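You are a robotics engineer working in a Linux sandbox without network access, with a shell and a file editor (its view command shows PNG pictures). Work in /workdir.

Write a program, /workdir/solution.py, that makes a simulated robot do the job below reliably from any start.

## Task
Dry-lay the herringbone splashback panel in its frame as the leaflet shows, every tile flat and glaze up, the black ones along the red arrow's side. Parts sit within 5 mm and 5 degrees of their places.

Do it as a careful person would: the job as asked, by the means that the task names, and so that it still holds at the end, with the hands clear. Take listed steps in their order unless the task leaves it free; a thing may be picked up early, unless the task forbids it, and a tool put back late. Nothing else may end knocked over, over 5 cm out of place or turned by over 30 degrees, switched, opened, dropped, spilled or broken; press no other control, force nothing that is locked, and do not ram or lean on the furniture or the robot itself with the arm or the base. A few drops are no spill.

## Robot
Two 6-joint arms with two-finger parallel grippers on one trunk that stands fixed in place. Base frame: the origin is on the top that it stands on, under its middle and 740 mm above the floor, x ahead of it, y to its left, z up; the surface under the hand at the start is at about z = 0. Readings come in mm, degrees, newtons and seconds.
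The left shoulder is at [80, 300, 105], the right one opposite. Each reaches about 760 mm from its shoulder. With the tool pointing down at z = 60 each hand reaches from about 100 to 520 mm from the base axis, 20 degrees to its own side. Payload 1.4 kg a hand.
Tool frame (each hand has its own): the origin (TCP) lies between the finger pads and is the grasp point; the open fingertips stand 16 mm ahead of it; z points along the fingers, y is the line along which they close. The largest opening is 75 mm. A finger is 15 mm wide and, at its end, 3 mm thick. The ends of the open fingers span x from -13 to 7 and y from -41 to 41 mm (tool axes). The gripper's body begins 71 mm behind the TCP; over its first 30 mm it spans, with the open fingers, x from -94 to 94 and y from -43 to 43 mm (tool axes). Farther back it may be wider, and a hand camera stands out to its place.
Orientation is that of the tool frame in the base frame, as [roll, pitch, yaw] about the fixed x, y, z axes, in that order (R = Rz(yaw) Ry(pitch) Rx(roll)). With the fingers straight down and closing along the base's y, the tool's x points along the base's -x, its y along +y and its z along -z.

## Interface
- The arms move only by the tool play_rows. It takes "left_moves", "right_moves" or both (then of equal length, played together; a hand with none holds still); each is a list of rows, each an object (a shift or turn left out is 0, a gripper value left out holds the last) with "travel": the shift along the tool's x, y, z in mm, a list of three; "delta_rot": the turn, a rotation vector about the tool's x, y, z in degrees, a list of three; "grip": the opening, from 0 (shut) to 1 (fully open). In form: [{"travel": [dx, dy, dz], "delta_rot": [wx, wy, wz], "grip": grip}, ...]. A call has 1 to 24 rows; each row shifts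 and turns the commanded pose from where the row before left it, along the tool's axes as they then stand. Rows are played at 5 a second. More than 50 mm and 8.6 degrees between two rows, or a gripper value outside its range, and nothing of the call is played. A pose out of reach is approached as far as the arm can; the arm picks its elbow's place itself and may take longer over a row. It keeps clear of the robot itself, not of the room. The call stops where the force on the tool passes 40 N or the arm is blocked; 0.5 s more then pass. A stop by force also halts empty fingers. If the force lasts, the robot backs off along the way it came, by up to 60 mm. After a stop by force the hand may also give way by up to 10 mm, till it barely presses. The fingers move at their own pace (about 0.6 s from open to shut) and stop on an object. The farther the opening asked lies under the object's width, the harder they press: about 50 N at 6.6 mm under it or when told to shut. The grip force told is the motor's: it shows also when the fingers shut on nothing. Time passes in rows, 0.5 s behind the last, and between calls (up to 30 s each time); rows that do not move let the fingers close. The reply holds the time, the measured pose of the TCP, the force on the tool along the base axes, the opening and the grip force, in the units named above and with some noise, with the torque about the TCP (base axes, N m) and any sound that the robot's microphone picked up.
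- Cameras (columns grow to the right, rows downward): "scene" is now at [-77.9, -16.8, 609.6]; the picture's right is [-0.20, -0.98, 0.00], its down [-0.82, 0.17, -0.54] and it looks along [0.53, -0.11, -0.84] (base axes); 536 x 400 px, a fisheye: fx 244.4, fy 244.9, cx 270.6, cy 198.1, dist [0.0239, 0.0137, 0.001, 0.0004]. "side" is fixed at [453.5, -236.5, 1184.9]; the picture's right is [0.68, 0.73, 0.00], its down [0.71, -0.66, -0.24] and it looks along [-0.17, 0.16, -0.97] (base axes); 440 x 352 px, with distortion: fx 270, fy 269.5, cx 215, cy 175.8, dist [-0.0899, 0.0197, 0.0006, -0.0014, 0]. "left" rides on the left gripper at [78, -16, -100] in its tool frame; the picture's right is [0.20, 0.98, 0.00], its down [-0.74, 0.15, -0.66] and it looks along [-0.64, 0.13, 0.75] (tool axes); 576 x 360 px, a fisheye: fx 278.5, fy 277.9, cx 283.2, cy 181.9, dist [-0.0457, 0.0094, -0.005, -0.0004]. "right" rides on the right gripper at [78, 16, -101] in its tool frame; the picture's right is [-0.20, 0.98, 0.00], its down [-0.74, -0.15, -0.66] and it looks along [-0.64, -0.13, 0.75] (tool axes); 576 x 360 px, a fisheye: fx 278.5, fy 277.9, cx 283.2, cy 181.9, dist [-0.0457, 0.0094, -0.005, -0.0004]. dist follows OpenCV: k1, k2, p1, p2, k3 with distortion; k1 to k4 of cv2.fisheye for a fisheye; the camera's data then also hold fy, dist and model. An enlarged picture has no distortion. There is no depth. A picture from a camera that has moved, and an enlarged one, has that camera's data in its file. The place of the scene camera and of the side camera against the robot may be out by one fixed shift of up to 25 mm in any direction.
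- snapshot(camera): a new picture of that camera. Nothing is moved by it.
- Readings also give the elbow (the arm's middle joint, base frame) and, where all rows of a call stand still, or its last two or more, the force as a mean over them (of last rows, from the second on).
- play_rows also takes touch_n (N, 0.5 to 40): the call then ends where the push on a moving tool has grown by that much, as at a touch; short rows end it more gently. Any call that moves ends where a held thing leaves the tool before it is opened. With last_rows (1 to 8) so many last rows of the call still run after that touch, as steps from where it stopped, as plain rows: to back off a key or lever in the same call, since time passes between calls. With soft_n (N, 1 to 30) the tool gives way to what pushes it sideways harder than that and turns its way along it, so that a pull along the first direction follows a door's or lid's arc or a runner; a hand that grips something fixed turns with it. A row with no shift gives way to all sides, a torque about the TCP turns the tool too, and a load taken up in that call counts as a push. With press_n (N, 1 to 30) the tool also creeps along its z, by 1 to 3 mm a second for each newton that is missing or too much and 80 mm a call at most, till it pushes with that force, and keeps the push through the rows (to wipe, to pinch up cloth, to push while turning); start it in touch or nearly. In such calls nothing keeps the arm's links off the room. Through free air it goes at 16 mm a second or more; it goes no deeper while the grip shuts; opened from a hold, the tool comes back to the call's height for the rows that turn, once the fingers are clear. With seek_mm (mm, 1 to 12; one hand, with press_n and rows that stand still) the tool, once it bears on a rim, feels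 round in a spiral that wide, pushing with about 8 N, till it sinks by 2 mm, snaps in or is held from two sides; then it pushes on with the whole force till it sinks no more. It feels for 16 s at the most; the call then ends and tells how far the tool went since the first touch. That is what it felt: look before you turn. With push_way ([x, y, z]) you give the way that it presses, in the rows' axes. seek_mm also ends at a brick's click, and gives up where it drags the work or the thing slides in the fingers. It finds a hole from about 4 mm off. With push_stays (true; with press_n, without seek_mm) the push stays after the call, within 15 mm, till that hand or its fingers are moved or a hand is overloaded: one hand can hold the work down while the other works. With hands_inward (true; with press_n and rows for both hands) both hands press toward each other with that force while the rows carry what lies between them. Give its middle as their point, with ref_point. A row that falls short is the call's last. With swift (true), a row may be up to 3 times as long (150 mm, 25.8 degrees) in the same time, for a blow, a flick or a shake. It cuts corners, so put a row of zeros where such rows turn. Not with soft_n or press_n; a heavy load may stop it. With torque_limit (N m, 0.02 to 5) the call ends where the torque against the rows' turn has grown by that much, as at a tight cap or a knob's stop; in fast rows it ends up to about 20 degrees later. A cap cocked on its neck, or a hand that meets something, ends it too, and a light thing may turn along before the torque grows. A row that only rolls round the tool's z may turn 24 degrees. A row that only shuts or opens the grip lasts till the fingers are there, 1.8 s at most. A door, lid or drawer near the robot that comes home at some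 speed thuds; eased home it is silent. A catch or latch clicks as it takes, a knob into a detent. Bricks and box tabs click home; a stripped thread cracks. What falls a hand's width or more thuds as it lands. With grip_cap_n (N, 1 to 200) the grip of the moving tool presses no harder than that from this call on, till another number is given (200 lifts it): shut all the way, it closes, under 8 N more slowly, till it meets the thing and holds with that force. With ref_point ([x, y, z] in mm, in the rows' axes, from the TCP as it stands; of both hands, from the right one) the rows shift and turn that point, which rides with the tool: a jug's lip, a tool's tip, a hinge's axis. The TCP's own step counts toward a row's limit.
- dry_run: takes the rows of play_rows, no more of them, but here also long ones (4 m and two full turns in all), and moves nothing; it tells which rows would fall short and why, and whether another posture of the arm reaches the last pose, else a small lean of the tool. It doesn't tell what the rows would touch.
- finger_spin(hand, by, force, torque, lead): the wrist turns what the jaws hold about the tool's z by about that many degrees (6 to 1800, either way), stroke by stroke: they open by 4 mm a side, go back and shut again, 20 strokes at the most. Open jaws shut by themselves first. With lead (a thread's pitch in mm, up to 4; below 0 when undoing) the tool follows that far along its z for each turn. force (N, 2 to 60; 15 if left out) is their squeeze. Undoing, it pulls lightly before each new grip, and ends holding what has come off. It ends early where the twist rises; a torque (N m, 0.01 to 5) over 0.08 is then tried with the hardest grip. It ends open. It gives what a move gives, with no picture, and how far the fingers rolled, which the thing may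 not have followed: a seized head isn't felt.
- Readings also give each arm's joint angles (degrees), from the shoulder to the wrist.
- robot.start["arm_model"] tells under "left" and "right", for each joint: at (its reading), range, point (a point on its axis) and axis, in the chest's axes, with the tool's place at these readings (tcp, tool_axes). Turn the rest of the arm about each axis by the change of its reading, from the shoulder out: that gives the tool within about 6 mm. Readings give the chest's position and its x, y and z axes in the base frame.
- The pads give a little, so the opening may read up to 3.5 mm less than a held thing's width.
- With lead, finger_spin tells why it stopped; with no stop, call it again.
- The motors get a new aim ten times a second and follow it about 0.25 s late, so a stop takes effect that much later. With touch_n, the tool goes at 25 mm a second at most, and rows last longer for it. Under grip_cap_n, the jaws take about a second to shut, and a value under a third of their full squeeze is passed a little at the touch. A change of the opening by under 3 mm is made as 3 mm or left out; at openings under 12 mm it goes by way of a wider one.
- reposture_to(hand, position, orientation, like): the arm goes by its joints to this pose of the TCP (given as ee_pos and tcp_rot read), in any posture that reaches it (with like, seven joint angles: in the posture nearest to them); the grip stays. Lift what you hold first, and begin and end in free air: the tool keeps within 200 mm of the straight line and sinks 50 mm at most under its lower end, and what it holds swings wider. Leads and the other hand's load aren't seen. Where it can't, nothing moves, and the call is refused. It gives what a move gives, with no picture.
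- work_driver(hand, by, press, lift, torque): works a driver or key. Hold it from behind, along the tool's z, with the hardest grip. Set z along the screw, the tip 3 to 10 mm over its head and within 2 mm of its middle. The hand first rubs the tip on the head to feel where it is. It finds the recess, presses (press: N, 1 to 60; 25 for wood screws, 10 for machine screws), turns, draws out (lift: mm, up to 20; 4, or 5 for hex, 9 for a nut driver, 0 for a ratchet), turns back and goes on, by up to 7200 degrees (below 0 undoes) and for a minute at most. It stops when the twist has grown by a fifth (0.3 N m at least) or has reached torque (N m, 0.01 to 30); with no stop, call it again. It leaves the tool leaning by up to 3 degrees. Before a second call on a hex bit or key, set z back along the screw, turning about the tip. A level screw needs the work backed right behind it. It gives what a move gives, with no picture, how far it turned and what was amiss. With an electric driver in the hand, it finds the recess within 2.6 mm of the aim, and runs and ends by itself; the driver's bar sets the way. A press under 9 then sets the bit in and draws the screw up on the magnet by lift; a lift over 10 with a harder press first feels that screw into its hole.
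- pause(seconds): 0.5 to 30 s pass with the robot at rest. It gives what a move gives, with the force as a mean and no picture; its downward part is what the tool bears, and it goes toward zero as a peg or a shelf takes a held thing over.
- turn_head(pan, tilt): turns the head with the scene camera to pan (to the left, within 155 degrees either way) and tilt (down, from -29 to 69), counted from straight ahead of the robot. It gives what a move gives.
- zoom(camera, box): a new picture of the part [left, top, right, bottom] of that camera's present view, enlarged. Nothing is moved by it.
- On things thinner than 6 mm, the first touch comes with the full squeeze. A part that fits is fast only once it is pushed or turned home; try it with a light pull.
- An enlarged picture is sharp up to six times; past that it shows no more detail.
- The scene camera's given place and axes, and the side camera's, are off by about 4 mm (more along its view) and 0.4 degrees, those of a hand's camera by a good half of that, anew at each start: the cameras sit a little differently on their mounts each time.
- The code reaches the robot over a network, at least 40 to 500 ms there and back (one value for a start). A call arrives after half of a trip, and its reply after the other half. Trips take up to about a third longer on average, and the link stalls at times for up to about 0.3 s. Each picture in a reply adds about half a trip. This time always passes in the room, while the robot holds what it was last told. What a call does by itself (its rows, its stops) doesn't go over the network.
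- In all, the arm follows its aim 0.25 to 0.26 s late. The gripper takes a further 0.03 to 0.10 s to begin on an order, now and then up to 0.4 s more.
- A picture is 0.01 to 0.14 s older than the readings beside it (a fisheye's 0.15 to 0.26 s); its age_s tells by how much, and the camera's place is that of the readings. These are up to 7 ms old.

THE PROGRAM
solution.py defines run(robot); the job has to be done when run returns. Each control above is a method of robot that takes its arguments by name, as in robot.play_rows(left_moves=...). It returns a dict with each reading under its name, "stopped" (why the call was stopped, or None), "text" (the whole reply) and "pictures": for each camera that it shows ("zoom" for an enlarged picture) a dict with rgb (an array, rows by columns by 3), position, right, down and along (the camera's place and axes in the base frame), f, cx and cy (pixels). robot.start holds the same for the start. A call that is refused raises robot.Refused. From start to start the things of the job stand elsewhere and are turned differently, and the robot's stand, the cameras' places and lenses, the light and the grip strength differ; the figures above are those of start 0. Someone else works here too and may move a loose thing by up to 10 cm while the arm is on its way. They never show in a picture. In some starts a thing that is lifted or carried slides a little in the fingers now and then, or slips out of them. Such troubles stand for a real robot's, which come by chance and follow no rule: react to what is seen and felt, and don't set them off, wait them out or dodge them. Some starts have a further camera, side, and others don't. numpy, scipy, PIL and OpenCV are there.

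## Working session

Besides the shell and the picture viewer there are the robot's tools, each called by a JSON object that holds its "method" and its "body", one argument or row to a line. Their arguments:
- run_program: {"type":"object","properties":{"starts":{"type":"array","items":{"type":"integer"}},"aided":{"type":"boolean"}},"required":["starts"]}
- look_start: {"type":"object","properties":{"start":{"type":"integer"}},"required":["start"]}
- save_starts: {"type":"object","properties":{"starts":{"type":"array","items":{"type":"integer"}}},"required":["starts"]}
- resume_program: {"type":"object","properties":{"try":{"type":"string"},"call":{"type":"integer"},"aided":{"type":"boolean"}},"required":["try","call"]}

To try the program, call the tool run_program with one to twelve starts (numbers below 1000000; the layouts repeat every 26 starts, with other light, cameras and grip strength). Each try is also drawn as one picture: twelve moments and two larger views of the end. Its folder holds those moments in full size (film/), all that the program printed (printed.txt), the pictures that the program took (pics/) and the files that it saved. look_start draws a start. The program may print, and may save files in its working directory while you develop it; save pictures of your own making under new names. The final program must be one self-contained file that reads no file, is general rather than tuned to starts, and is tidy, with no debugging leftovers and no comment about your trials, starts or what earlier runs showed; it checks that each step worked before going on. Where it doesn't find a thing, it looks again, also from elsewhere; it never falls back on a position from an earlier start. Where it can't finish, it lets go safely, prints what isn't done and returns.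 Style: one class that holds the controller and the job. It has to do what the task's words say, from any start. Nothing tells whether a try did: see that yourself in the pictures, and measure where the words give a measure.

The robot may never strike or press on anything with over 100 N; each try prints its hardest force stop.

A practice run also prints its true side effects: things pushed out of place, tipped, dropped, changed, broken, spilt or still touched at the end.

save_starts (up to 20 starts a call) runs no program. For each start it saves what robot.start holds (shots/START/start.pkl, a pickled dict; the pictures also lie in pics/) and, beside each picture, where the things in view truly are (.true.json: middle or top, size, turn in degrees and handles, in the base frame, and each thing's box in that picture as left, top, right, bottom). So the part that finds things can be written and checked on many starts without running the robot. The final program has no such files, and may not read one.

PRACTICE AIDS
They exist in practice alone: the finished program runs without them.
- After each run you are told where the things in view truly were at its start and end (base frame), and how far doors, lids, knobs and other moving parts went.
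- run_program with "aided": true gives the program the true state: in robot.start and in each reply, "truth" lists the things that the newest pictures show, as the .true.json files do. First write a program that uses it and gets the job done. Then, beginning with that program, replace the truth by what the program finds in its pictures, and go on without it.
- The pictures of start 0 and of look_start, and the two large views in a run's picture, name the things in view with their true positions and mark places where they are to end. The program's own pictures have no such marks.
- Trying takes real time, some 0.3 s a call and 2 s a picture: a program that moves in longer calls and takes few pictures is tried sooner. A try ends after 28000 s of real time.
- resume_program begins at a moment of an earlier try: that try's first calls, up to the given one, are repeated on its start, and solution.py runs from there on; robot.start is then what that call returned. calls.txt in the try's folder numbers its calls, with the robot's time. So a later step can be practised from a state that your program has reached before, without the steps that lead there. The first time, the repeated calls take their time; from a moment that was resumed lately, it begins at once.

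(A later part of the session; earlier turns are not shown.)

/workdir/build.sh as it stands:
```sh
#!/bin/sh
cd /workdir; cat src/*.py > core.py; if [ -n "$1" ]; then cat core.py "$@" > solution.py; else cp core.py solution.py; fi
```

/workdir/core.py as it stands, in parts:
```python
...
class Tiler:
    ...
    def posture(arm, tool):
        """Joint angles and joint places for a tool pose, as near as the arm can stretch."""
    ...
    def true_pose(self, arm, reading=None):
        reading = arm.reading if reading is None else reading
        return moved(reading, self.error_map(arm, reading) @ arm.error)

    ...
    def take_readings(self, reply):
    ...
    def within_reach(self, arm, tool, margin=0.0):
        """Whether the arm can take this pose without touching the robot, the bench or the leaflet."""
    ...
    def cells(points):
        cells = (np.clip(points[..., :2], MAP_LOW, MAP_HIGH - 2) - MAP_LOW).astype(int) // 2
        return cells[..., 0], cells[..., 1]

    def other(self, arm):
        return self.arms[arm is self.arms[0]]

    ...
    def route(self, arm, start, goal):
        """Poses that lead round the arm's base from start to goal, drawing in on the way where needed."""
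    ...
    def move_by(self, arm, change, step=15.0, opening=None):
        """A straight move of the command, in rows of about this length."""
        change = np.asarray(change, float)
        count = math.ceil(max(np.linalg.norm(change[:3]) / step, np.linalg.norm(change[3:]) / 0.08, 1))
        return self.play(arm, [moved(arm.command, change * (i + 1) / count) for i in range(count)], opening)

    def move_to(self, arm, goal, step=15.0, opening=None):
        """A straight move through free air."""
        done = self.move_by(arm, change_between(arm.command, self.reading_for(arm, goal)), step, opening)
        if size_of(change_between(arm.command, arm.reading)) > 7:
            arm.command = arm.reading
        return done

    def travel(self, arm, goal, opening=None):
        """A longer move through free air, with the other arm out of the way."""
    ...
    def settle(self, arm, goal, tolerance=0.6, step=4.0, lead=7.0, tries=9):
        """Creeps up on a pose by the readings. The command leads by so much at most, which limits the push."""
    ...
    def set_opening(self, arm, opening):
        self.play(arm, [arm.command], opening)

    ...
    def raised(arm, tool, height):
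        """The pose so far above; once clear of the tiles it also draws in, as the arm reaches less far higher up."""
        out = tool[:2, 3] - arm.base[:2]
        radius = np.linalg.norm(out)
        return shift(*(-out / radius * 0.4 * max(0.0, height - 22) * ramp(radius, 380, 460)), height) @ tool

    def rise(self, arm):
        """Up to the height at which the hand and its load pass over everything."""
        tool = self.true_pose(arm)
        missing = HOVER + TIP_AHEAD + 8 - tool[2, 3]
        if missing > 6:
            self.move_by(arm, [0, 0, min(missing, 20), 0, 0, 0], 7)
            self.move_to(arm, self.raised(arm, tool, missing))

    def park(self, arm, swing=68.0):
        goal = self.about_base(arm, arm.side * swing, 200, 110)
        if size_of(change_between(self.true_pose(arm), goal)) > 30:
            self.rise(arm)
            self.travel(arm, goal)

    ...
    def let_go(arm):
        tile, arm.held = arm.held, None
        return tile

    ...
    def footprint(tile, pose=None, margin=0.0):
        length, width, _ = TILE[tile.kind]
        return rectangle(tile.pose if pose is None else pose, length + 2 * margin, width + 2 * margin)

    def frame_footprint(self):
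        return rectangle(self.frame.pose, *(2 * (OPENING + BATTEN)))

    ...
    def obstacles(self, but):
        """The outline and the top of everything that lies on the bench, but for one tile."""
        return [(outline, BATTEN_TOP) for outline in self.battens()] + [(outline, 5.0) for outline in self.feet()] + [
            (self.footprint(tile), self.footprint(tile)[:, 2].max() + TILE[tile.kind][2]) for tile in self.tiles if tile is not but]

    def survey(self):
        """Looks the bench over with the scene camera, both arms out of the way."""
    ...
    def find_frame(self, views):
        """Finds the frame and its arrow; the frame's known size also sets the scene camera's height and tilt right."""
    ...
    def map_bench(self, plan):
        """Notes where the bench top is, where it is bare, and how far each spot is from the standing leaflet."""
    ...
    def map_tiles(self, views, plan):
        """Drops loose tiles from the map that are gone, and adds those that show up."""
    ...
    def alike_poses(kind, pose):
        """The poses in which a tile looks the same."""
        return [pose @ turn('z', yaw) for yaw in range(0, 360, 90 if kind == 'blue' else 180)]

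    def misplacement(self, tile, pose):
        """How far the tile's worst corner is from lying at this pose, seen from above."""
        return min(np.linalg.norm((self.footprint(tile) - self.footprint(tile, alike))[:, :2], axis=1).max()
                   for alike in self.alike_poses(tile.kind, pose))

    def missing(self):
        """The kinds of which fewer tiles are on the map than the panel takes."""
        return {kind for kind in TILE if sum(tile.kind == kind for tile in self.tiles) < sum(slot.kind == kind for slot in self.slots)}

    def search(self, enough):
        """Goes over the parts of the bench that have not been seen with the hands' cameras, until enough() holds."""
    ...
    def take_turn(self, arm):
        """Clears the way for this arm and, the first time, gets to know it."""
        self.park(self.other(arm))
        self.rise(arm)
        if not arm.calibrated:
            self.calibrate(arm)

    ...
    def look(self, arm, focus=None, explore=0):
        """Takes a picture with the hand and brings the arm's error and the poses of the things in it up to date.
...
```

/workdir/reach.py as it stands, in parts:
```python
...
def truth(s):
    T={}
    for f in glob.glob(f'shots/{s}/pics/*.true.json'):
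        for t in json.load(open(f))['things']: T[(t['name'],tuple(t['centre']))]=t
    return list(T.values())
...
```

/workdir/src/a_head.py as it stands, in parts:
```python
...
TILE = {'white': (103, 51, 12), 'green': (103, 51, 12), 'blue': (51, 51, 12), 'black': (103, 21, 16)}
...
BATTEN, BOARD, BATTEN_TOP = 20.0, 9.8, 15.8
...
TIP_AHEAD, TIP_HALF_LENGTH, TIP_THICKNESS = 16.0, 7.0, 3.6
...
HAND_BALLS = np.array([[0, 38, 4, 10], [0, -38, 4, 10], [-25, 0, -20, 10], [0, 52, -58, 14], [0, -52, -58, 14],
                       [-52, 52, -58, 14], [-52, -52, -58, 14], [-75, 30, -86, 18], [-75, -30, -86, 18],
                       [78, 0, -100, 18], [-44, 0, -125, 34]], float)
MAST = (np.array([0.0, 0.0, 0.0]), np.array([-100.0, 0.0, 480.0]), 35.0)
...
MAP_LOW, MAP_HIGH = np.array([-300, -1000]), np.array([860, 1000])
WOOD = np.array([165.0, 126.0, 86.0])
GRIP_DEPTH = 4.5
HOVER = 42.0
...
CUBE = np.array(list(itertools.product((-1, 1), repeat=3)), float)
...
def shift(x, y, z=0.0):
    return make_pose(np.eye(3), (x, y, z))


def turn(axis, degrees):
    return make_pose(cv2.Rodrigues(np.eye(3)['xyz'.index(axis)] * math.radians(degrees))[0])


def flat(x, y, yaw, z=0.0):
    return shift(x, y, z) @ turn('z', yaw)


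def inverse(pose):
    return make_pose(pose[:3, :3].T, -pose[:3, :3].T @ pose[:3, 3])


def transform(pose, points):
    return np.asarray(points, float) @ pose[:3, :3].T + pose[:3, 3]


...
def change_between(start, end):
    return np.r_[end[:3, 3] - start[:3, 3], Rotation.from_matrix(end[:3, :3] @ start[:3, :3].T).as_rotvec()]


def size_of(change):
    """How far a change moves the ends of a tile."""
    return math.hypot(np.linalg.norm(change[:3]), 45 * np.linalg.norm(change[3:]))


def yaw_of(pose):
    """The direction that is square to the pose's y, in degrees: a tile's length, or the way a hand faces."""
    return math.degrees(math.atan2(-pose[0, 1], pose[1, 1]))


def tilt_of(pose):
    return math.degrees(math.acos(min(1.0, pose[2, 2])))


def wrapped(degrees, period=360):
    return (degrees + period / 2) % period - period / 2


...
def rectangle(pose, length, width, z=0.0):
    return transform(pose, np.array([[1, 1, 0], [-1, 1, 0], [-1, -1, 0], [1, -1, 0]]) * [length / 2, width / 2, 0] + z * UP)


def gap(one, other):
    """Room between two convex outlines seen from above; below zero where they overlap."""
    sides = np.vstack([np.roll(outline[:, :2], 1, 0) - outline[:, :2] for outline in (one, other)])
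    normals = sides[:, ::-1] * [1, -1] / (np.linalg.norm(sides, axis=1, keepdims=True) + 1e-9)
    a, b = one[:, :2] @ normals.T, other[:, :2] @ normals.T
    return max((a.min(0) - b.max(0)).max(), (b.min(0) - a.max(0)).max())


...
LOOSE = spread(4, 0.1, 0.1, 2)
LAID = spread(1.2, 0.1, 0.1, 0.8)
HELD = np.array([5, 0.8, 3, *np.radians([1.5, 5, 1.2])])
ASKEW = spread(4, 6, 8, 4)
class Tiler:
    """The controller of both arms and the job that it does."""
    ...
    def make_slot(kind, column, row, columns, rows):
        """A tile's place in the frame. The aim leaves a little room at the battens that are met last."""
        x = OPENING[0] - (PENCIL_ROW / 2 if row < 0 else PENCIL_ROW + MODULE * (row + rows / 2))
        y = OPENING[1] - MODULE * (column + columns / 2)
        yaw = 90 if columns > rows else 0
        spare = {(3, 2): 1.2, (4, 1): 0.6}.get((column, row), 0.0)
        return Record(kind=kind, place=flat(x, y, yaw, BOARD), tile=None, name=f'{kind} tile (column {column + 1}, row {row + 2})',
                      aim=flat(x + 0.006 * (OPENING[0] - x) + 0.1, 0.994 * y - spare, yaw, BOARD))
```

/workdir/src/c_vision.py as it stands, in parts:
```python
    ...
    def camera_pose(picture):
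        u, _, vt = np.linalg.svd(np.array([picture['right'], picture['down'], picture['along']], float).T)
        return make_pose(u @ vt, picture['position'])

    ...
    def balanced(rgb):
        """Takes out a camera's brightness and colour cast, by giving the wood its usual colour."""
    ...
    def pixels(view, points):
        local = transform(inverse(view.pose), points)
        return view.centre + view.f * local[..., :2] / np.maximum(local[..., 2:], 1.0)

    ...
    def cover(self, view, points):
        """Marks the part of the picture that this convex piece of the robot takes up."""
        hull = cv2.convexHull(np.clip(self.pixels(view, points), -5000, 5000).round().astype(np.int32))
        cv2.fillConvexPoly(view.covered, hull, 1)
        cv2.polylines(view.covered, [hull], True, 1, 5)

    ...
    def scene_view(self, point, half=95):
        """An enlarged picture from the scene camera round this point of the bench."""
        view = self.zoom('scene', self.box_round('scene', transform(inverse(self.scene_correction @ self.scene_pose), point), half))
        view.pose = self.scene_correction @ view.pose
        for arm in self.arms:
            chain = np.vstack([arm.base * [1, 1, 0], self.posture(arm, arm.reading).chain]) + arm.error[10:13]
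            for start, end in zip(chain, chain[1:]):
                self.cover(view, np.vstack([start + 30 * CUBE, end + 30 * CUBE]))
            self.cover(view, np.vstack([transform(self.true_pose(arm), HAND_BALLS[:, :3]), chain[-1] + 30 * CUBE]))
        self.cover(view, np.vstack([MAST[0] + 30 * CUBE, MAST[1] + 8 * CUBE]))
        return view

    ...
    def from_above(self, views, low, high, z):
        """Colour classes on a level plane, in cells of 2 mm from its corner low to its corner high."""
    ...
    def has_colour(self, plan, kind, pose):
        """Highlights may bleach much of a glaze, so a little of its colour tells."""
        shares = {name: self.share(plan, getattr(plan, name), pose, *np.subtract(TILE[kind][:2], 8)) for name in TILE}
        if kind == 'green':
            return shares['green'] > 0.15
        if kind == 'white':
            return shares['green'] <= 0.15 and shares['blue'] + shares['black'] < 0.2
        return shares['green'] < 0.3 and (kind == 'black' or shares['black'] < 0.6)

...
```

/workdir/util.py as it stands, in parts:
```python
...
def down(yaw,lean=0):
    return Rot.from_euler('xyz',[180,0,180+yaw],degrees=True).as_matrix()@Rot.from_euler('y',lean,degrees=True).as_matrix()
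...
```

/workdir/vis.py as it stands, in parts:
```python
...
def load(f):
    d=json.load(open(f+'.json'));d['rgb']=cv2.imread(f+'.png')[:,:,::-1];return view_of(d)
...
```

```bash
cd /workdir && python3 - <<'E'
s=open('src/c_vision.py').read()
s=s.replace("return shares['green'] < 0.3 and (kind == 'black' or shares['black'] < 0.6)","return shares['green'] < 0.3 and (kind == 'black' or shares['blue'] + shares['white'] > 0.35)")
s=s.replace("""self.cover(view, np.vstack([transform(self.true_pose(arm), HAND_BALLS[:, :3]), chain[-1] + 30 * CUBE]))""","""hand = transform(self.true_pose(arm), HAND_BALLS[:, :3])[:, None] + 0.7 * HAND_BALLS[:, 3, None, None] * CUBE
            self.cover(view, np.vstack([*hand, chain[-1] + 30 * CUBE]))""")
open('src/c_vision.py','w').write(s)
s=open('src/a_head.py').read()
s=s.replace("GRIP_DEPTH = 4.5","LEANS = (0, 10, -10, 20, -20, 30, 38)\nGRIP_DEPTH = {'white': 4.5, 'green': 4.5, 'blue': 4.5, 'black': 8.0}")
open('src/a_head.py','w').write(s)
E
cat > src/e_plan.py <<'E'

    # ---------------------------------------------------------------- planning

    @staticmethod
    def fingertips_at(pose, lean):
        """The tool pose that puts the lowest point of the fingertips at this pose's origin."""
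        return pose @ turn('y', 180 - lean) @ shift(-TIP_HALF_LENGTH * np.clip(lean / 10, -1, 1), 0, -TIP_AHEAD)

    def grip(self, kind, lean):
        """The tool's pose in the axes of the tile that it grips: a shallow grip, so that the fingers clear the neighbours."""
        return self.fingertips_at(shift(0, 0, TILE[kind][2] - GRIP_DEPTH[kind] - abs(lean) / 40), lean)

    def strain(self, arm, tool, lean):
        """The cost of working at this pose, infinite where the arm cannot come down to it."""
        if not (self.within_reach(arm, tool, 1) and self.within_reach(arm, self.raised(arm, tool, HOVER))):
            return math.inf
        _, _, elbow, _, tilt, roll = np.abs(np.degrees(self.posture(arm, tool).angles))
        return abs(lean) * (1 if lean > 0 else 1.5) + 0.6 * max(0, 45 - elbow) + 0.3 * max(0, roll - 95) + 0.1 * tilt

    def ways(self, kind, poses, keys=None):
        """For each arm and lean that can serve a tile at one of these (cost, pose): the least cost and its pose."""
        ways = {}
        for index, lean in keys or itertools.product((0, 1), LEANS):
            for extra, pose in poses:
                if math.dist(pose[:2, 3], self.arms[index].base[:2]) < 660:
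                    cost = extra + self.strain(self.arms[index], pose @ self.grip(kind, lean), lean)
                    if cost < ways.get((index, lean), (math.inf,))[0]:
                        ways[index, lean] = cost, pose
        return ways

    def finger_room(self, tile, pose):
        """The free width beside a tile at this pose, on its left and on its right, where the fingertips come down."""
        _, width, height = TILE[tile.kind]
        rooms = []
        for side in (1, -1):
            tip = transform(pose, [0, side * width / 2, height - GRIP_DEPTH[tile.kind] - 1.5])
            near = [outline for outline, top in self.obstacles(tile)
                    if top > tip[2] and np.linalg.norm(outline[:, :2] - tip[:2], axis=1).min() < 200]
            rooms.append(next((room for room in (17, 14, 11, 9, 7.5) if all(
                gap(rectangle(pose @ shift(1, side * (width + room) / 2), 28, room), outline) > 0 for outline in near)), 0))
        return rooms

    def ways_to_take(self, tile, pose=None):
        poses = [(min(self.finger_room(tile, alike)), alike) for alike in self.alike_poses(tile.kind, tile.pose if pose is None else pose)]
        return self.ways(tile.kind, [(2 * max(0, 14 - room), alike) for room, alike in poses if room])

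    def ways_to_lay(self, slot):
        poses = self.alike_poses(slot.kind, self.frame.pose @ slot.aim)
        return self.ways(slot.kind, [(2 * self.release_height(None, slot.kind, pose, self.grip(slot.kind, 0)), pose) for pose in poses])

    def release_height(self, tile, kind, pose, tool_in_tile):
        """How far above this pose a tile has to be let go so that the opening fingers stay above what is beside it."""
        height = 0.0
        for side in (1, -1):
            corners = [[x, side * (TILE[kind][1] + TIP_THICKNESS) / 2, TIP_AHEAD] for x in (-TIP_HALF_LENGTH, TIP_HALF_LENGTH)]
            tips = transform(pose @ tool_in_tile, corners)
            swept = rectangle(flat(*tips.mean(0)[:2], yaw_of(pose)) @ shift(0, 2.5 * side), 28, 8)
            height = max([height] + [top + 0.9 - tips[:, 2].min() for outline, top in self.obstacles(tile) if gap(swept, outline) < 0])
        return height

    def free_spots(self, tile):
        """Poses at which this tile could lie on the bare bench with room for the fingers."""
        free = np.uint8(self.bench.bare & self.bench.top)
        for outline in [self.frame_footprint()] + [outline for outline, _ in self.obstacles(tile)]:
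            cv2.fillConvexPoly(free, np.int32(self.cells(outline)[::-1]).T, 0)
        room = 2 * cv2.distanceTransform(cv2.medianBlur(free, 7), cv2.DIST_L2, 5)
        length, width, _ = TILE[tile.kind]
        spine = np.linspace(-1, 1, 5)[:, None] * [(length - width) / 2, 0, 0]
        middles = MAP_LOW + 24 * np.argwhere(room[::12, ::12] > width / 2 + 17)
        poses = (flat(x, y, yaw) for x, y in middles for yaw in range(0, 90 if tile.kind == 'blue' else 180, 30))
        return [pose for pose in poses if room[self.cells(transform(pose, spine))].min() > width / 2 + 17]

    def plan_relay(self, tile, takes, lays, target):
        """The best spot to put a tile down so that it can be taken again in a way that reaches its place."""
        givers = sorted(takes, key=lambda key: takes[key][0])
        givers = [key for key in givers if sum(other[0] == key[0] for other in givers[:givers.index(key)]) < 2]
        bases = [self.arms[index].base[:2] for index in {key[0] for key in lays}]

        def detour(pose):
            reach = [min(math.dist(pose[:2, 3], base) for base in group) for group in (bases, [self.arms[key[0]].base[:2] for key in givers])]
            return 0.03 * (math.dist(pose[:2, 3], tile.pose[:2, 3]) + math.dist(pose[:2, 3], target[:2, 3])) \
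                + sum(0.25 * max(0, radius - 400) + 0.25 * max(0, 220 - radius) for radius in reach)

        plans = []
        for spot in sorted(self.free_spots(tile), key=detour)[:400]:
            poses = [(0, pose) for pose in self.alike_poses(tile.kind, spot)]
            puts = self.ways(tile.kind, poses, givers)
            if puts and self.misplacement(tile, spot) > 25:
                onward = min([cost + lays[key][0] for key, (cost, _) in self.ways(tile.kind, poses, list(lays)).items()] or [300])
                plans += [(takes[key][0] + cost + onward + detour(spot), key, pose) for key, (cost, pose) in puts.items()]
            if sum(plan[0] < 300 for plan in plans) > 12:
                break
        return min(plans, key=lambda plan: plan[0], default=None)

    def plan_press(self, tile, goal, leans=(0, 10, 20, 30, 40, 47)):
        """An arm and a tool pose, in the tile's axes, to press on a tile and draw it to this pose."""
        length, width, height = TILE[tile.kind]
        plans = []
        for arm in self.arms:
            inward = transform(inverse(tile.pose), arm.base)[:2]
            edge = np.clip(100 * inward / np.linalg.norm(inward), [12 - length / 2, min(0, 11 - width / 2)], [length / 2 - 12, max(0, width / 2 - 11)])
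            for part, lean, yaw in itertools.product((0, 0.5, 1), leans, range(0, 360, 15)):
                if np.linalg.norm(inward) < 760 and (not plans or 40 * part + lean < min(plan[0] for plan in plans)):
                    press = self.fingertips_at(flat(*part * edge, yaw, height), lean)
                    cost = self.strain(arm, tile.pose @ press, lean) + 40 * part + 0.2 * abs(wrapped(yaw, 90))
                    if cost < math.inf and self.within_reach(arm, goal @ press):
                        plans.append((cost, arm, press))
        return min(plans, key=lambda plan: plan[0], default=None)

    def plan_drag(self, tile):
        """Where to draw a tile that no hand can grip where it lies."""
        outlines = [(outline, min(1.0, gap(self.footprint(tile), outline)) - 0.5) for outline, _ in self.obstacles(tile)]
        base = min((arm.base[:2] for arm in self.arms), key=lambda base: math.dist(base, tile.pose[:2, 3]))
        goals = []
        for distance, angle in itertools.product((16, 35, 60, 90), np.radians(range(0, 360, 20))):
            goal = shift(distance * math.cos(angle), distance * math.sin(angle)) @ tile.pose
            swept = cv2.convexHull(np.float32(np.vstack([self.footprint(tile), self.footprint(tile, goal)])[:, :2]))[:, 0]
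            if self.bench.to_leaflet[self.cells(self.footprint(tile, goal))].min() > 10 and self.bench.top[self.cells(self.footprint(tile, goal, 15))].all():
                blocked = [gap(swept, outline) < least for outline, least in outlines]
                if not any(blocked[:7]):
                    takes = [cost for cost, _ in self.ways_to_take(tile, goal).values()]
                    goals.append((min(takes + [100 + math.dist(base, goal[:2, 3]) / 2]) + 0.1 * distance + 150 * sum(blocked), goal))
        for cost, goal in sorted(goals, key=lambda entry: entry[0])[:5]:
            if (press := self.plan_press(tile, goal)) is not None:
                return cost + press[0], goal, *press[1:]
        return None

    def plan(self, slot):
        """The next thing to do for a place in the frame: lay a tile there, or first bring one within reach."""
        lays = self.ways_to_lay(slot)
        if not lays:
            raise RuntimeError('the place is out of reach')
        target = self.frame.pose @ slot.aim
        tiles = [tile for tile in self.tiles if tile.kind == slot.kind and tile.slot is None]
        tiles = [tile for tile in tiles if gap(self.footprint(tile), self.frame_footprint()) < -3] or tiles
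        takes = [self.ways_to_take(tile) for tile in tiles]
        plans = [Record(cost=ways[key][0] + lays[key][0] + 0.02 * math.dist(tile.pose[:2, 3], target[:2, 3]) + 70 * tile.failures,
                        action='lay', tile=tile, arm=self.arms[key[0]], lean=key[1], start=ways[key][1], goal=lays[key][1])
                 for tile, ways in zip(tiles, takes) for key in ways if key in lays]
        for tile, ways in sorted(zip(tiles, takes), key=lambda entry: (entry[0].failures, min([way[0] for way in entry[1].values()] or [999]))):
            if any(plan.cost < 100 + 70 * tile.failures or plan.action != 'lay' and plan.cost < 300 for plan in plans):
                break
            if ways and (relay := self.plan_relay(tile, ways, lays, target)) is not None:
                cost, key, goal = relay
                plans.append(Record(cost=cost + 60 + 70 * tile.failures, action='relay', tile=tile, arm=self.arms[key[0]],
                                    lean=key[1], start=ways[key][1], goal=goal))
            if (not ways or tile.failures >= 2) and (drag := self.plan_drag(tile)) is not None:
                cost, goal, arm, press = drag
                plans.append(Record(cost=cost + 150, action='drag', tile=tile, arm=arm, press=press, goal=goal))
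        return min(plans, key=lambda plan: plan.cost, default=None)
E
cat > src/f_job.py <<'E'

    # ---------------------------------------------------------------- handling a tile

    def approach(self, arm, tile, tool_in_tile, opening):
        """Brings the hand above a tile and makes sure that the tile is still where the map has it."""
        mapped = tile.pose
        self.take_turn(arm)
        self.travel(arm, self.raised(arm, tile.pose @ tool_in_tile, HOVER), opening)
        result = self.look(arm, tile, explore=150 if tile.slot is None else 0)
        if result.focus < 0.5 or not any(tile is other for other in self.tiles):
            tile.failures += 1
            raise RuntimeError(f'the {tile.kind} tile is not where it was')
        if self.misplacement(tile, mapped) > 5:
            self.move_to(arm, self.raised(arm, tile.pose @ tool_in_tile, 22))
            self.look(arm, tile)

    def pick(self, arm, tile, pose, lean):
        """Grips a tile, seen as lying at this one of its alike poses, and lifts it."""
        width = TILE[tile.kind][1]
        tile.pose, grip = pose, self.grip(tile.kind, lean)
        self.approach(arm, tile, grip, width + 12)
        rooms = self.finger_room(tile, tile.pose)
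        if not min(rooms) or not self.within_reach(arm, tile.pose @ grip, -2):
            tile.failures += 1
            raise RuntimeError(f'the {tile.kind} tile cannot be gripped as planned')
        left, right = ((room - 5) / 2 for room in rooms)
        grip = shift(0, (left - right) / 2) @ grip
        self.move_to(arm, shift(0, 0, GRIP_DEPTH[tile.kind] + 9) @ tile.pose @ grip, 12, width + left + right)
        self.settle(arm, shift(0, 0, GRIP_DEPTH[tile.kind] + 7) @ tile.pose @ grip, 0.9 if min(rooms) < 12 else 2.0)
        if min(rooms) < 12:
            self.look(arm, tile)
            self.settle(arm, shift(0, 0, GRIP_DEPTH[tile.kind] + 6) @ tile.pose @ grip, 0.7)
        for _ in range(3):
            self.settle(arm, tile.pose @ grip, 1.0, lead=5)
            self.look(arm, tile)
            miss = change_between(self.true_pose(arm), tile.pose @ grip)
            if abs(miss[2]) < 0.9 and size_of(miss) < 2.5:
                break
        else:
            if miss[2] < -1.8:
                tile.failures += 1
                raise RuntimeError(f'the fingers did not get down beside the {tile.kind} tile')
        self.set_opening(arm, 0)
        if abs(arm.width - width + 0.5) > 4:
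            tile.failures += 1
            self.set_opening(arm, width + left + right)
            raise RuntimeError(f'the fingers did not close on the {tile.kind} tile')
        cv2.fillConvexPoly(self.bench.bare.view(np.uint8), np.int32(self.cells(self.footprint(tile, margin=10))[::-1]).T, 1)
        arm.held, arm.hold, tile.spread = tile, inverse(self.true_pose(arm)) @ tile.pose, HELD
        arm.hold[1, 3] = 0
        self.move_by(arm, [0, 0, 16, 0, 0, 0], 6)
        if self.look(arm, tile).focus < 0.35:
            print(f'The {tile.kind} tile in the fingers is hard to see.')
        self.rise(arm)

    def release(self, arm, by, spread_after):
        """Opens the fingers by so much, and lifts the hand clear."""
        tile = arm.held
        tile.pose, tile.spread = self.true_pose(arm) @ arm.hold, spread_after
        self.set_opening(arm, TILE[tile.kind][1] + by)
        self.let_go(arm)
        self.move_by(arm, [0, 0, 24, 0, 0, 0], 6)

    def put_down(self, arm, spot):
        """Sets the held tile on the bare bench."""
        tile = arm.held
        self.travel(arm, self.raised(arm, spot @ inverse(arm.hold), HOVER))
        self.look(arm, tile)
        self.move_to(arm, shift(0, 0, 8) @ spot @ inverse(arm.hold), 10)
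        self.settle(arm, shift(0, 0, -1) @ spot @ inverse(arm.hold), 1.5, lead=6, tries=4)
        self.release(arm, 14, LOOSE)
        tile.pose = flat(*tile.pose[:2, 3], yaw_of(tile.pose))
        self.look(arm, tile)
        self.rise(arm)

    def drag(self, arm, tile, press, goal):
        """Presses on a tile with the shut fingers and draws it along to this pose."""
        way = change_between(tile.pose, goal)[:2]
        self.approach(arm, tile, press, 0)
        self.move_to(arm, shift(0, 0, 10) @ tile.pose @ press, 12)
        self.settle(arm, shift(0, 0, 4) @ tile.pose @ press, 1.5)
        self.move_by(arm, [0, 0, -14, 0, 0, 0], 4)
        self.move_by(arm, [*way * (1 + 6 / np.linalg.norm(way)), 0, 0, 0, 0], 5)
        self.move_by(arm, [*way * -6 / np.linalg.norm(way), 0, 0, 0, 0], 6)
        self.move_by(arm, [0, 0, 45, 0, 0, 0], 9, 60)
        tile.pose, tile.failures = goal, 0
        self.look(arm, tile, explore=150)

    # ---------------------------------------------------------------- laying a tile in the frame

    def plan_entry(self, tile, aim):
        """How a tile gets to its aim: it comes down a little aside, clear of its neighbours, and then slides up to them.

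        Gives the aim, centred if it lies between two tiles; the shift aside; the least room there; whether that is over a batten.
        """
        def room(outlines, axis):
            own = self.footprint(tile, aim)
            low, high = -99.0, 99.0
            for outline in outlines:
                if min(own[:, 1 - axis].max() - outline[:, 1 - axis].min(), outline[:, 1 - axis].max() - own[:, 1 - axis].min()) > 7:
                    if outline[:, axis].mean() > own[:, axis].mean():
                        high = min(high, outline[:, axis].min() - own[:, axis].max())
                    else:
                        low = max(low, outline[:, axis].max() - own[:, axis].min())
            return low, high

        to_frame = inverse(self.frame.pose)
        tiles = [transform(to_frame, self.footprint(other)) for other in self.tiles if other.slot is not None and other is not tile]
        battens = [transform(to_frame, outline) for outline in self.battens()]
        aside, least, over_batten = np.zeros(2), 4.5, False
        for axis in (0, 1):
            low, high = room(tiles + battens, axis)
            if high - low < 9:
                low, high = room(tiles, axis)
                over_batten |= high - low >= 9
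            if high - low < 9:
                aim = shift(*np.eye(2)[axis] * (low + high) / 2) @ aim
                least = min(least, (high - low) / 2)
            else:
                aside[axis] = np.clip(0, low + 4.5, high - 4.5)
        return Record(aim=aim, aside=aside, least=least, over_batten=over_batten)

    def guide(self, arm, goal, tolerance, looks=4):
        """Brings the held tile to a pose in the frame's axes by eye; gives what it still misses by: sideways, and too high."""
        for _ in range(looks):
            self.settle(arm, self.frame.pose @ goal @ inverse(arm.hold), 0.6 * tolerance)
            result = self.look(arm, arm.held)
            if not result.trusted:
                continue
            now, wanted = self.footprint(arm.held), self.footprint(arm.held, self.frame.pose @ goal)
            sideways, high = np.abs((now - wanted) @ self.frame.pose[:3, :2]).max(), (now - wanted)[:, 2].max()
            if sideways < tolerance and -1.5 < high < 2.0:
                break
        if not result.trusted:
            raise RuntimeError('the frame is not where it was')
        return sideways, high

    def lay(self, arm, slot, pose):
        """Lays the held tile in its place, which is this one of the place's alike poses."""
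        tile, aim = arm.held, inverse(self.frame.pose) @ pose
        clear = TILE['black'][2] + 4 if tile.kind != 'black' else TILE['black'][2] + 2

        def tool_for(goal):
            return self.frame.pose @ goal @ inverse(arm.hold)

        entry = self.plan_entry(tile, aim)
        self.travel(arm, self.raised(arm, tool_for(shift(*entry.aside) @ aim), HOVER - BOARD))
        for attempt in range(3):
            if not self.look(arm, tile).trusted:
                raise RuntimeError('the frame is not where it was')
            entry = self.plan_entry(tile, aim)
            start = shift(*entry.aside) @ entry.aim
            release = self.release_height(tile, tile.kind, self.frame.pose @ entry.aim, inverse(arm.hold))
            slide = max(release, BATTEN_TOP - BOARD + 2.2 if entry.over_batten else 2.5)
            self.move_to(arm, tool_for(shift(0, 0, clear) @ start), 10)
            if entry.least < 4 or attempt:
                self.guide(arm, shift(0, 0, 14.5 if entry.least < 4 else clear) @ start, 0.6 if entry.least < 4 else 1.5)
                for height in (12, 10):
                    self.settle(arm, tool_for(shift(0, 0, max(height, slide)) @ start), 0.5, tries=5)
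            else:
                self.settle(arm, tool_for(shift(0, 0, clear - 2) @ start), 1.2)
            self.settle(arm, tool_for(shift(0, 0, slide) @ start), 1.0, lead=5, tries=5)
            if entry.over_batten:
                self.guide(arm, shift(0, 0, slide) @ entry.aim, 0.9, looks=3)
            else:
                self.settle(arm, tool_for(shift(0, 0, slide) @ entry.aim), 0.8, tries=5)
            release = self.release_height(tile, tile.kind, self.frame.pose @ entry.aim, inverse(arm.hold))
            sideways, high = self.guide(arm, shift(0, 0, max(release, 0.7)) @ entry.aim, 0.9, looks=3)
            if sideways < 1.6 + 0.5 * attempt and high < 3 + attempt:
                break
            self.move_by(arm, [0, 0, 22, 0, 0, 0], 6)
        else:
            raise RuntimeError(f'the {tile.kind} tile does not go into its place')
        self.release(arm, 6, ASKEW)
        tile.pose = flat(*tile.pose[:2, 3], yaw_of(tile.pose), BOARD)
        tile.slot, slot.tile = slot, tile
        self.inspect(arm, slot)

    def inspect(self, arm, slot):
        """Looks at a laid tile from above, and notes whether it lies flat and in its place."""
        tile = slot.tile
        tile.spread = ASKEW
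        result = self.look(arm, tile)
        heights = self.footprint(tile)[:, 2] - BOARD
        slot.done = result.focus > 0.4 and heights.max() < 3 and self.misplacement(tile, self.frame.pose @ slot.aim) < 2.6
        if result.focus > 0.4 and heights.max() < 3:
            tile.spread = LAID
            tile.pose = flat(*tile.pose[:2, 3], yaw_of(tile.pose), BOARD)
            self.look(arm, tile)
            slot.done = self.misplacement(tile, self.frame.pose @ slot.aim) < 2.6
        self.rise(arm)

    # ---------------------------------------------------------------- the job

    def work_on(self, slot):
        """Does the next thing that this place needs."""
        if slot.tile is not None:
            raise RuntimeError('the tile needs a correction')
        if slot.kind in self.missing() and not any(tile.kind == slot.kind and tile.slot is None for tile in self.tiles):
            self.survey()
            self.search(lambda: slot.kind not in self.missing())
        plan = self.plan(slot)
        if plan is None:
            raise RuntimeError(f'no {slot.kind} tile is within reach')
        if plan.action == 'drag':
            self.drag(plan.arm, plan.tile, plan.press, plan.goal)
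            return
        self.pick(plan.arm, plan.tile, plan.start, plan.lean)
        if plan.action == 'relay':
            self.put_down(plan.arm, plan.goal)
        else:
            self.lay(plan.arm, slot, plan.goal)

    def run(self):
        self.take_readings(self.robot.turn_head(pan=0, tilt=69))
        self.scene_pose = self.camera_pose(self.robot.snapshot(camera='scene')['pictures']['scene'])
        self.survey()
        self.search(lambda: not self.missing())
        for slot in self.slots:
            for _ in range(8):
                if slot.done:
                    break
                try:
                    self.work_on(slot)
                except RuntimeError as trouble:
                    print(f'{slot.name}: {trouble}')
                    if slot.tile is not None or any(arm.held is not None for arm in self.arms):
                        return
        for arm in self.arms:
            self.park(arm)


def run(robot):
    Tiler(robot).run()
E
sed -i "s/tile=None, name=/tile=None, done=False, name=/" src/a_head.py
./build.sh; cat > simplan.py <<'E'
from core import *
import pickle,time,sys
from reach import truth
np.set_printoptions(precision=0,suppress=True,linewidth=200)
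class R: pass
for s in map(int,sys.argv[1:]):
    D=pickle.load(open(f'runs/013_start{s}/data.pkl','rb'));r=R();r.start=D['start'];t=Tiler(r)
    rd,vs=D['sets'][0]
    for v in vs: v.rgb=t.balanced(v.rgb.astype('f4'));t.cover(v, np.vstack([MAST[0] + 30 * CUBE, MAST[1] + 8 * CUBE]))
    t.scene_view=lambda p,h: Record(**vars(min(vs,key=lambda v:np.abs(t.pixels(v,p)-268).max())))
    t.find_frame(vs);plan=t.from_above(vs,MAP_LOW,MAP_HIGH,12);t.map_bench(plan);t.map_tiles(vs,plan)
    tr=truth(s);E=[];extra=[]
    for x in t.tiles:
        m=min(tr,key=lambda k:math.dist(k['centre'][:2],x.pose[:2,3]));e=x.pose[:2,3]-m['centre'][:2]
        if np.linalg.norm(e)<30: E.append(e)
        elif x.kind=='green': extra.append(x)
    e=np.median(E,0)
    for a in t.arms: a.error[10:12]=e
    t.tiles=extra+[Record(kind=[k for k in TILE if k in m['name']][0],pose=flat(*(m['centre'][:2]+e),m['yaw']),spread=LOOSE,slot=None,failures=0) for m in tr]
    t.bench.bare|=~t.bench.seen
    out=[];t0=time.time()
    for slot in t.slots:
        for k in range(6):
            p=t.plan(slot)
            if p is None: out.append('NONE');break
            cv2.fillConvexPoly(t.bench.bare.view(np.uint8), np.int32(t.cells(t.footprint(p.tile, margin=10))[::-1]).T, 1)
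            if p.action=='drag': out.append(f"\n   DRAG {p.tile.kind}{p.tile.pose[:2,3]}->{p.goal[:2,3]} c{p.cost:.0f} lean{180-tilt_of(p.press):.0f}")
            else:
                G=t.grip(slot.kind,p.lean);p.arm.held=p.tile;p.arm.hold=inverse(G)
                try: n=len(t.route(p.arm,t.raised(p.arm,p.start@G,HOVER),t.raised(p.arm,p.goal@G,HOVER)))
                except RuntimeError: n='NOWAY'
                p.arm.held=None
                out.append(f"{'RELAY' if p.action=='relay' else ''}{p.arm.name[0]}{p.lean}/{p.cost:.0f}/{n}"+(str(p.goal[:2,3]) if p.action=='relay' else ''))
            p.tile.pose=p.goal
            if p.action=='lay': p.tile.slot=slot;break
    print(s,round(time.time()-t0),' '.join(out))
E
python3 simplan.py 24 6 10 3 22 13
```

```text
24 3 l0/3/22 l0/9/30 NONE l0/6/12 l0/8/14 l0/18/14 l30/79/8 l10/46/12 l20/58/7 l20/60/11 
   DRAG green[602. 408.]->[542. 408.] c191 lean30 l0/19/12 l0/16/12 l20/62/21 r0/20/13 RELAYr30/146/7[252. -16.] l0/17/13 NONE 
   DRAG green[461. 718.]->[392. 660.] c544 lean40 
   DRAG green[392. 660.]->[377. 654.] c172 lean20 l0/20/23
6 1 r0/11/19 r30/67/21 r30/74/26 l30/69/9 r0/8/15 r0/18/14 r30/81/16 r0/26/27 r0/19/37 r10/37/11 l10/37/11 r0/16/13 r0/16/10 r0/18/14 l30/83/21 r38/98/14 RELAYl0/89/12[228. -16.] r0/18/17
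10 1 r0/7/2 r0/6/12 r30/72/22 r0/8/16 r0/7/14 r0/19/20 r30/80/17 r0/24/14 r0/16/16 r0/16/14 l10/37/13 r10/41/21 r10/41/21 r30/79/8 l30/83/20 RELAYl30/153/12[300. -16.] r0/18/15 r30/87/28
3 2 l38/88/12 
   DRAG black[ 554. -239.]->[ 527. -217.] c184 lean30 r0/2/3 
   DRAG black[ 594. -564.]->[ 509. -534.] c355 lean40 r0/9/7 r20/45/5 r0/8/14 r0/18/14 r-10/54/24 r0/24/13 r0/16/15 r0/16/11 r0/17/10 r0/17/23 r0/18/18 r10/48/8 r30/79/12 RELAYl38/168/12[300. -16.] r0/18/15 r20/65/28
22 1 l0/5/28 l0/9/38 l10/32/23 l0/8/15 l0/7/15 l0/18/16 l30/79/14 l0/25/13 l0/17/15 l0/18/17 
   DRAG green[276. 828.]->[231. 750.] c191 lean30 l0/19/14 l0/17/13 l0/20/14 r30/80/11 l30/87/20 r30/79/12 NONE
13 2 r0/4/25 r30/74/17 r38/91/17 r0/7/20 r0/7/20 r0/17/12 r20/54/4 r0/25/14 r0/18/14 r10/38/13 r10/38/12 r0/17/13 r0/16/10 r0/18/14 r20/62/19 RELAYl0/90/12[228. -40.] r0/18/14 RELAYl20/132/12[300. -16.] r0/18/30
```

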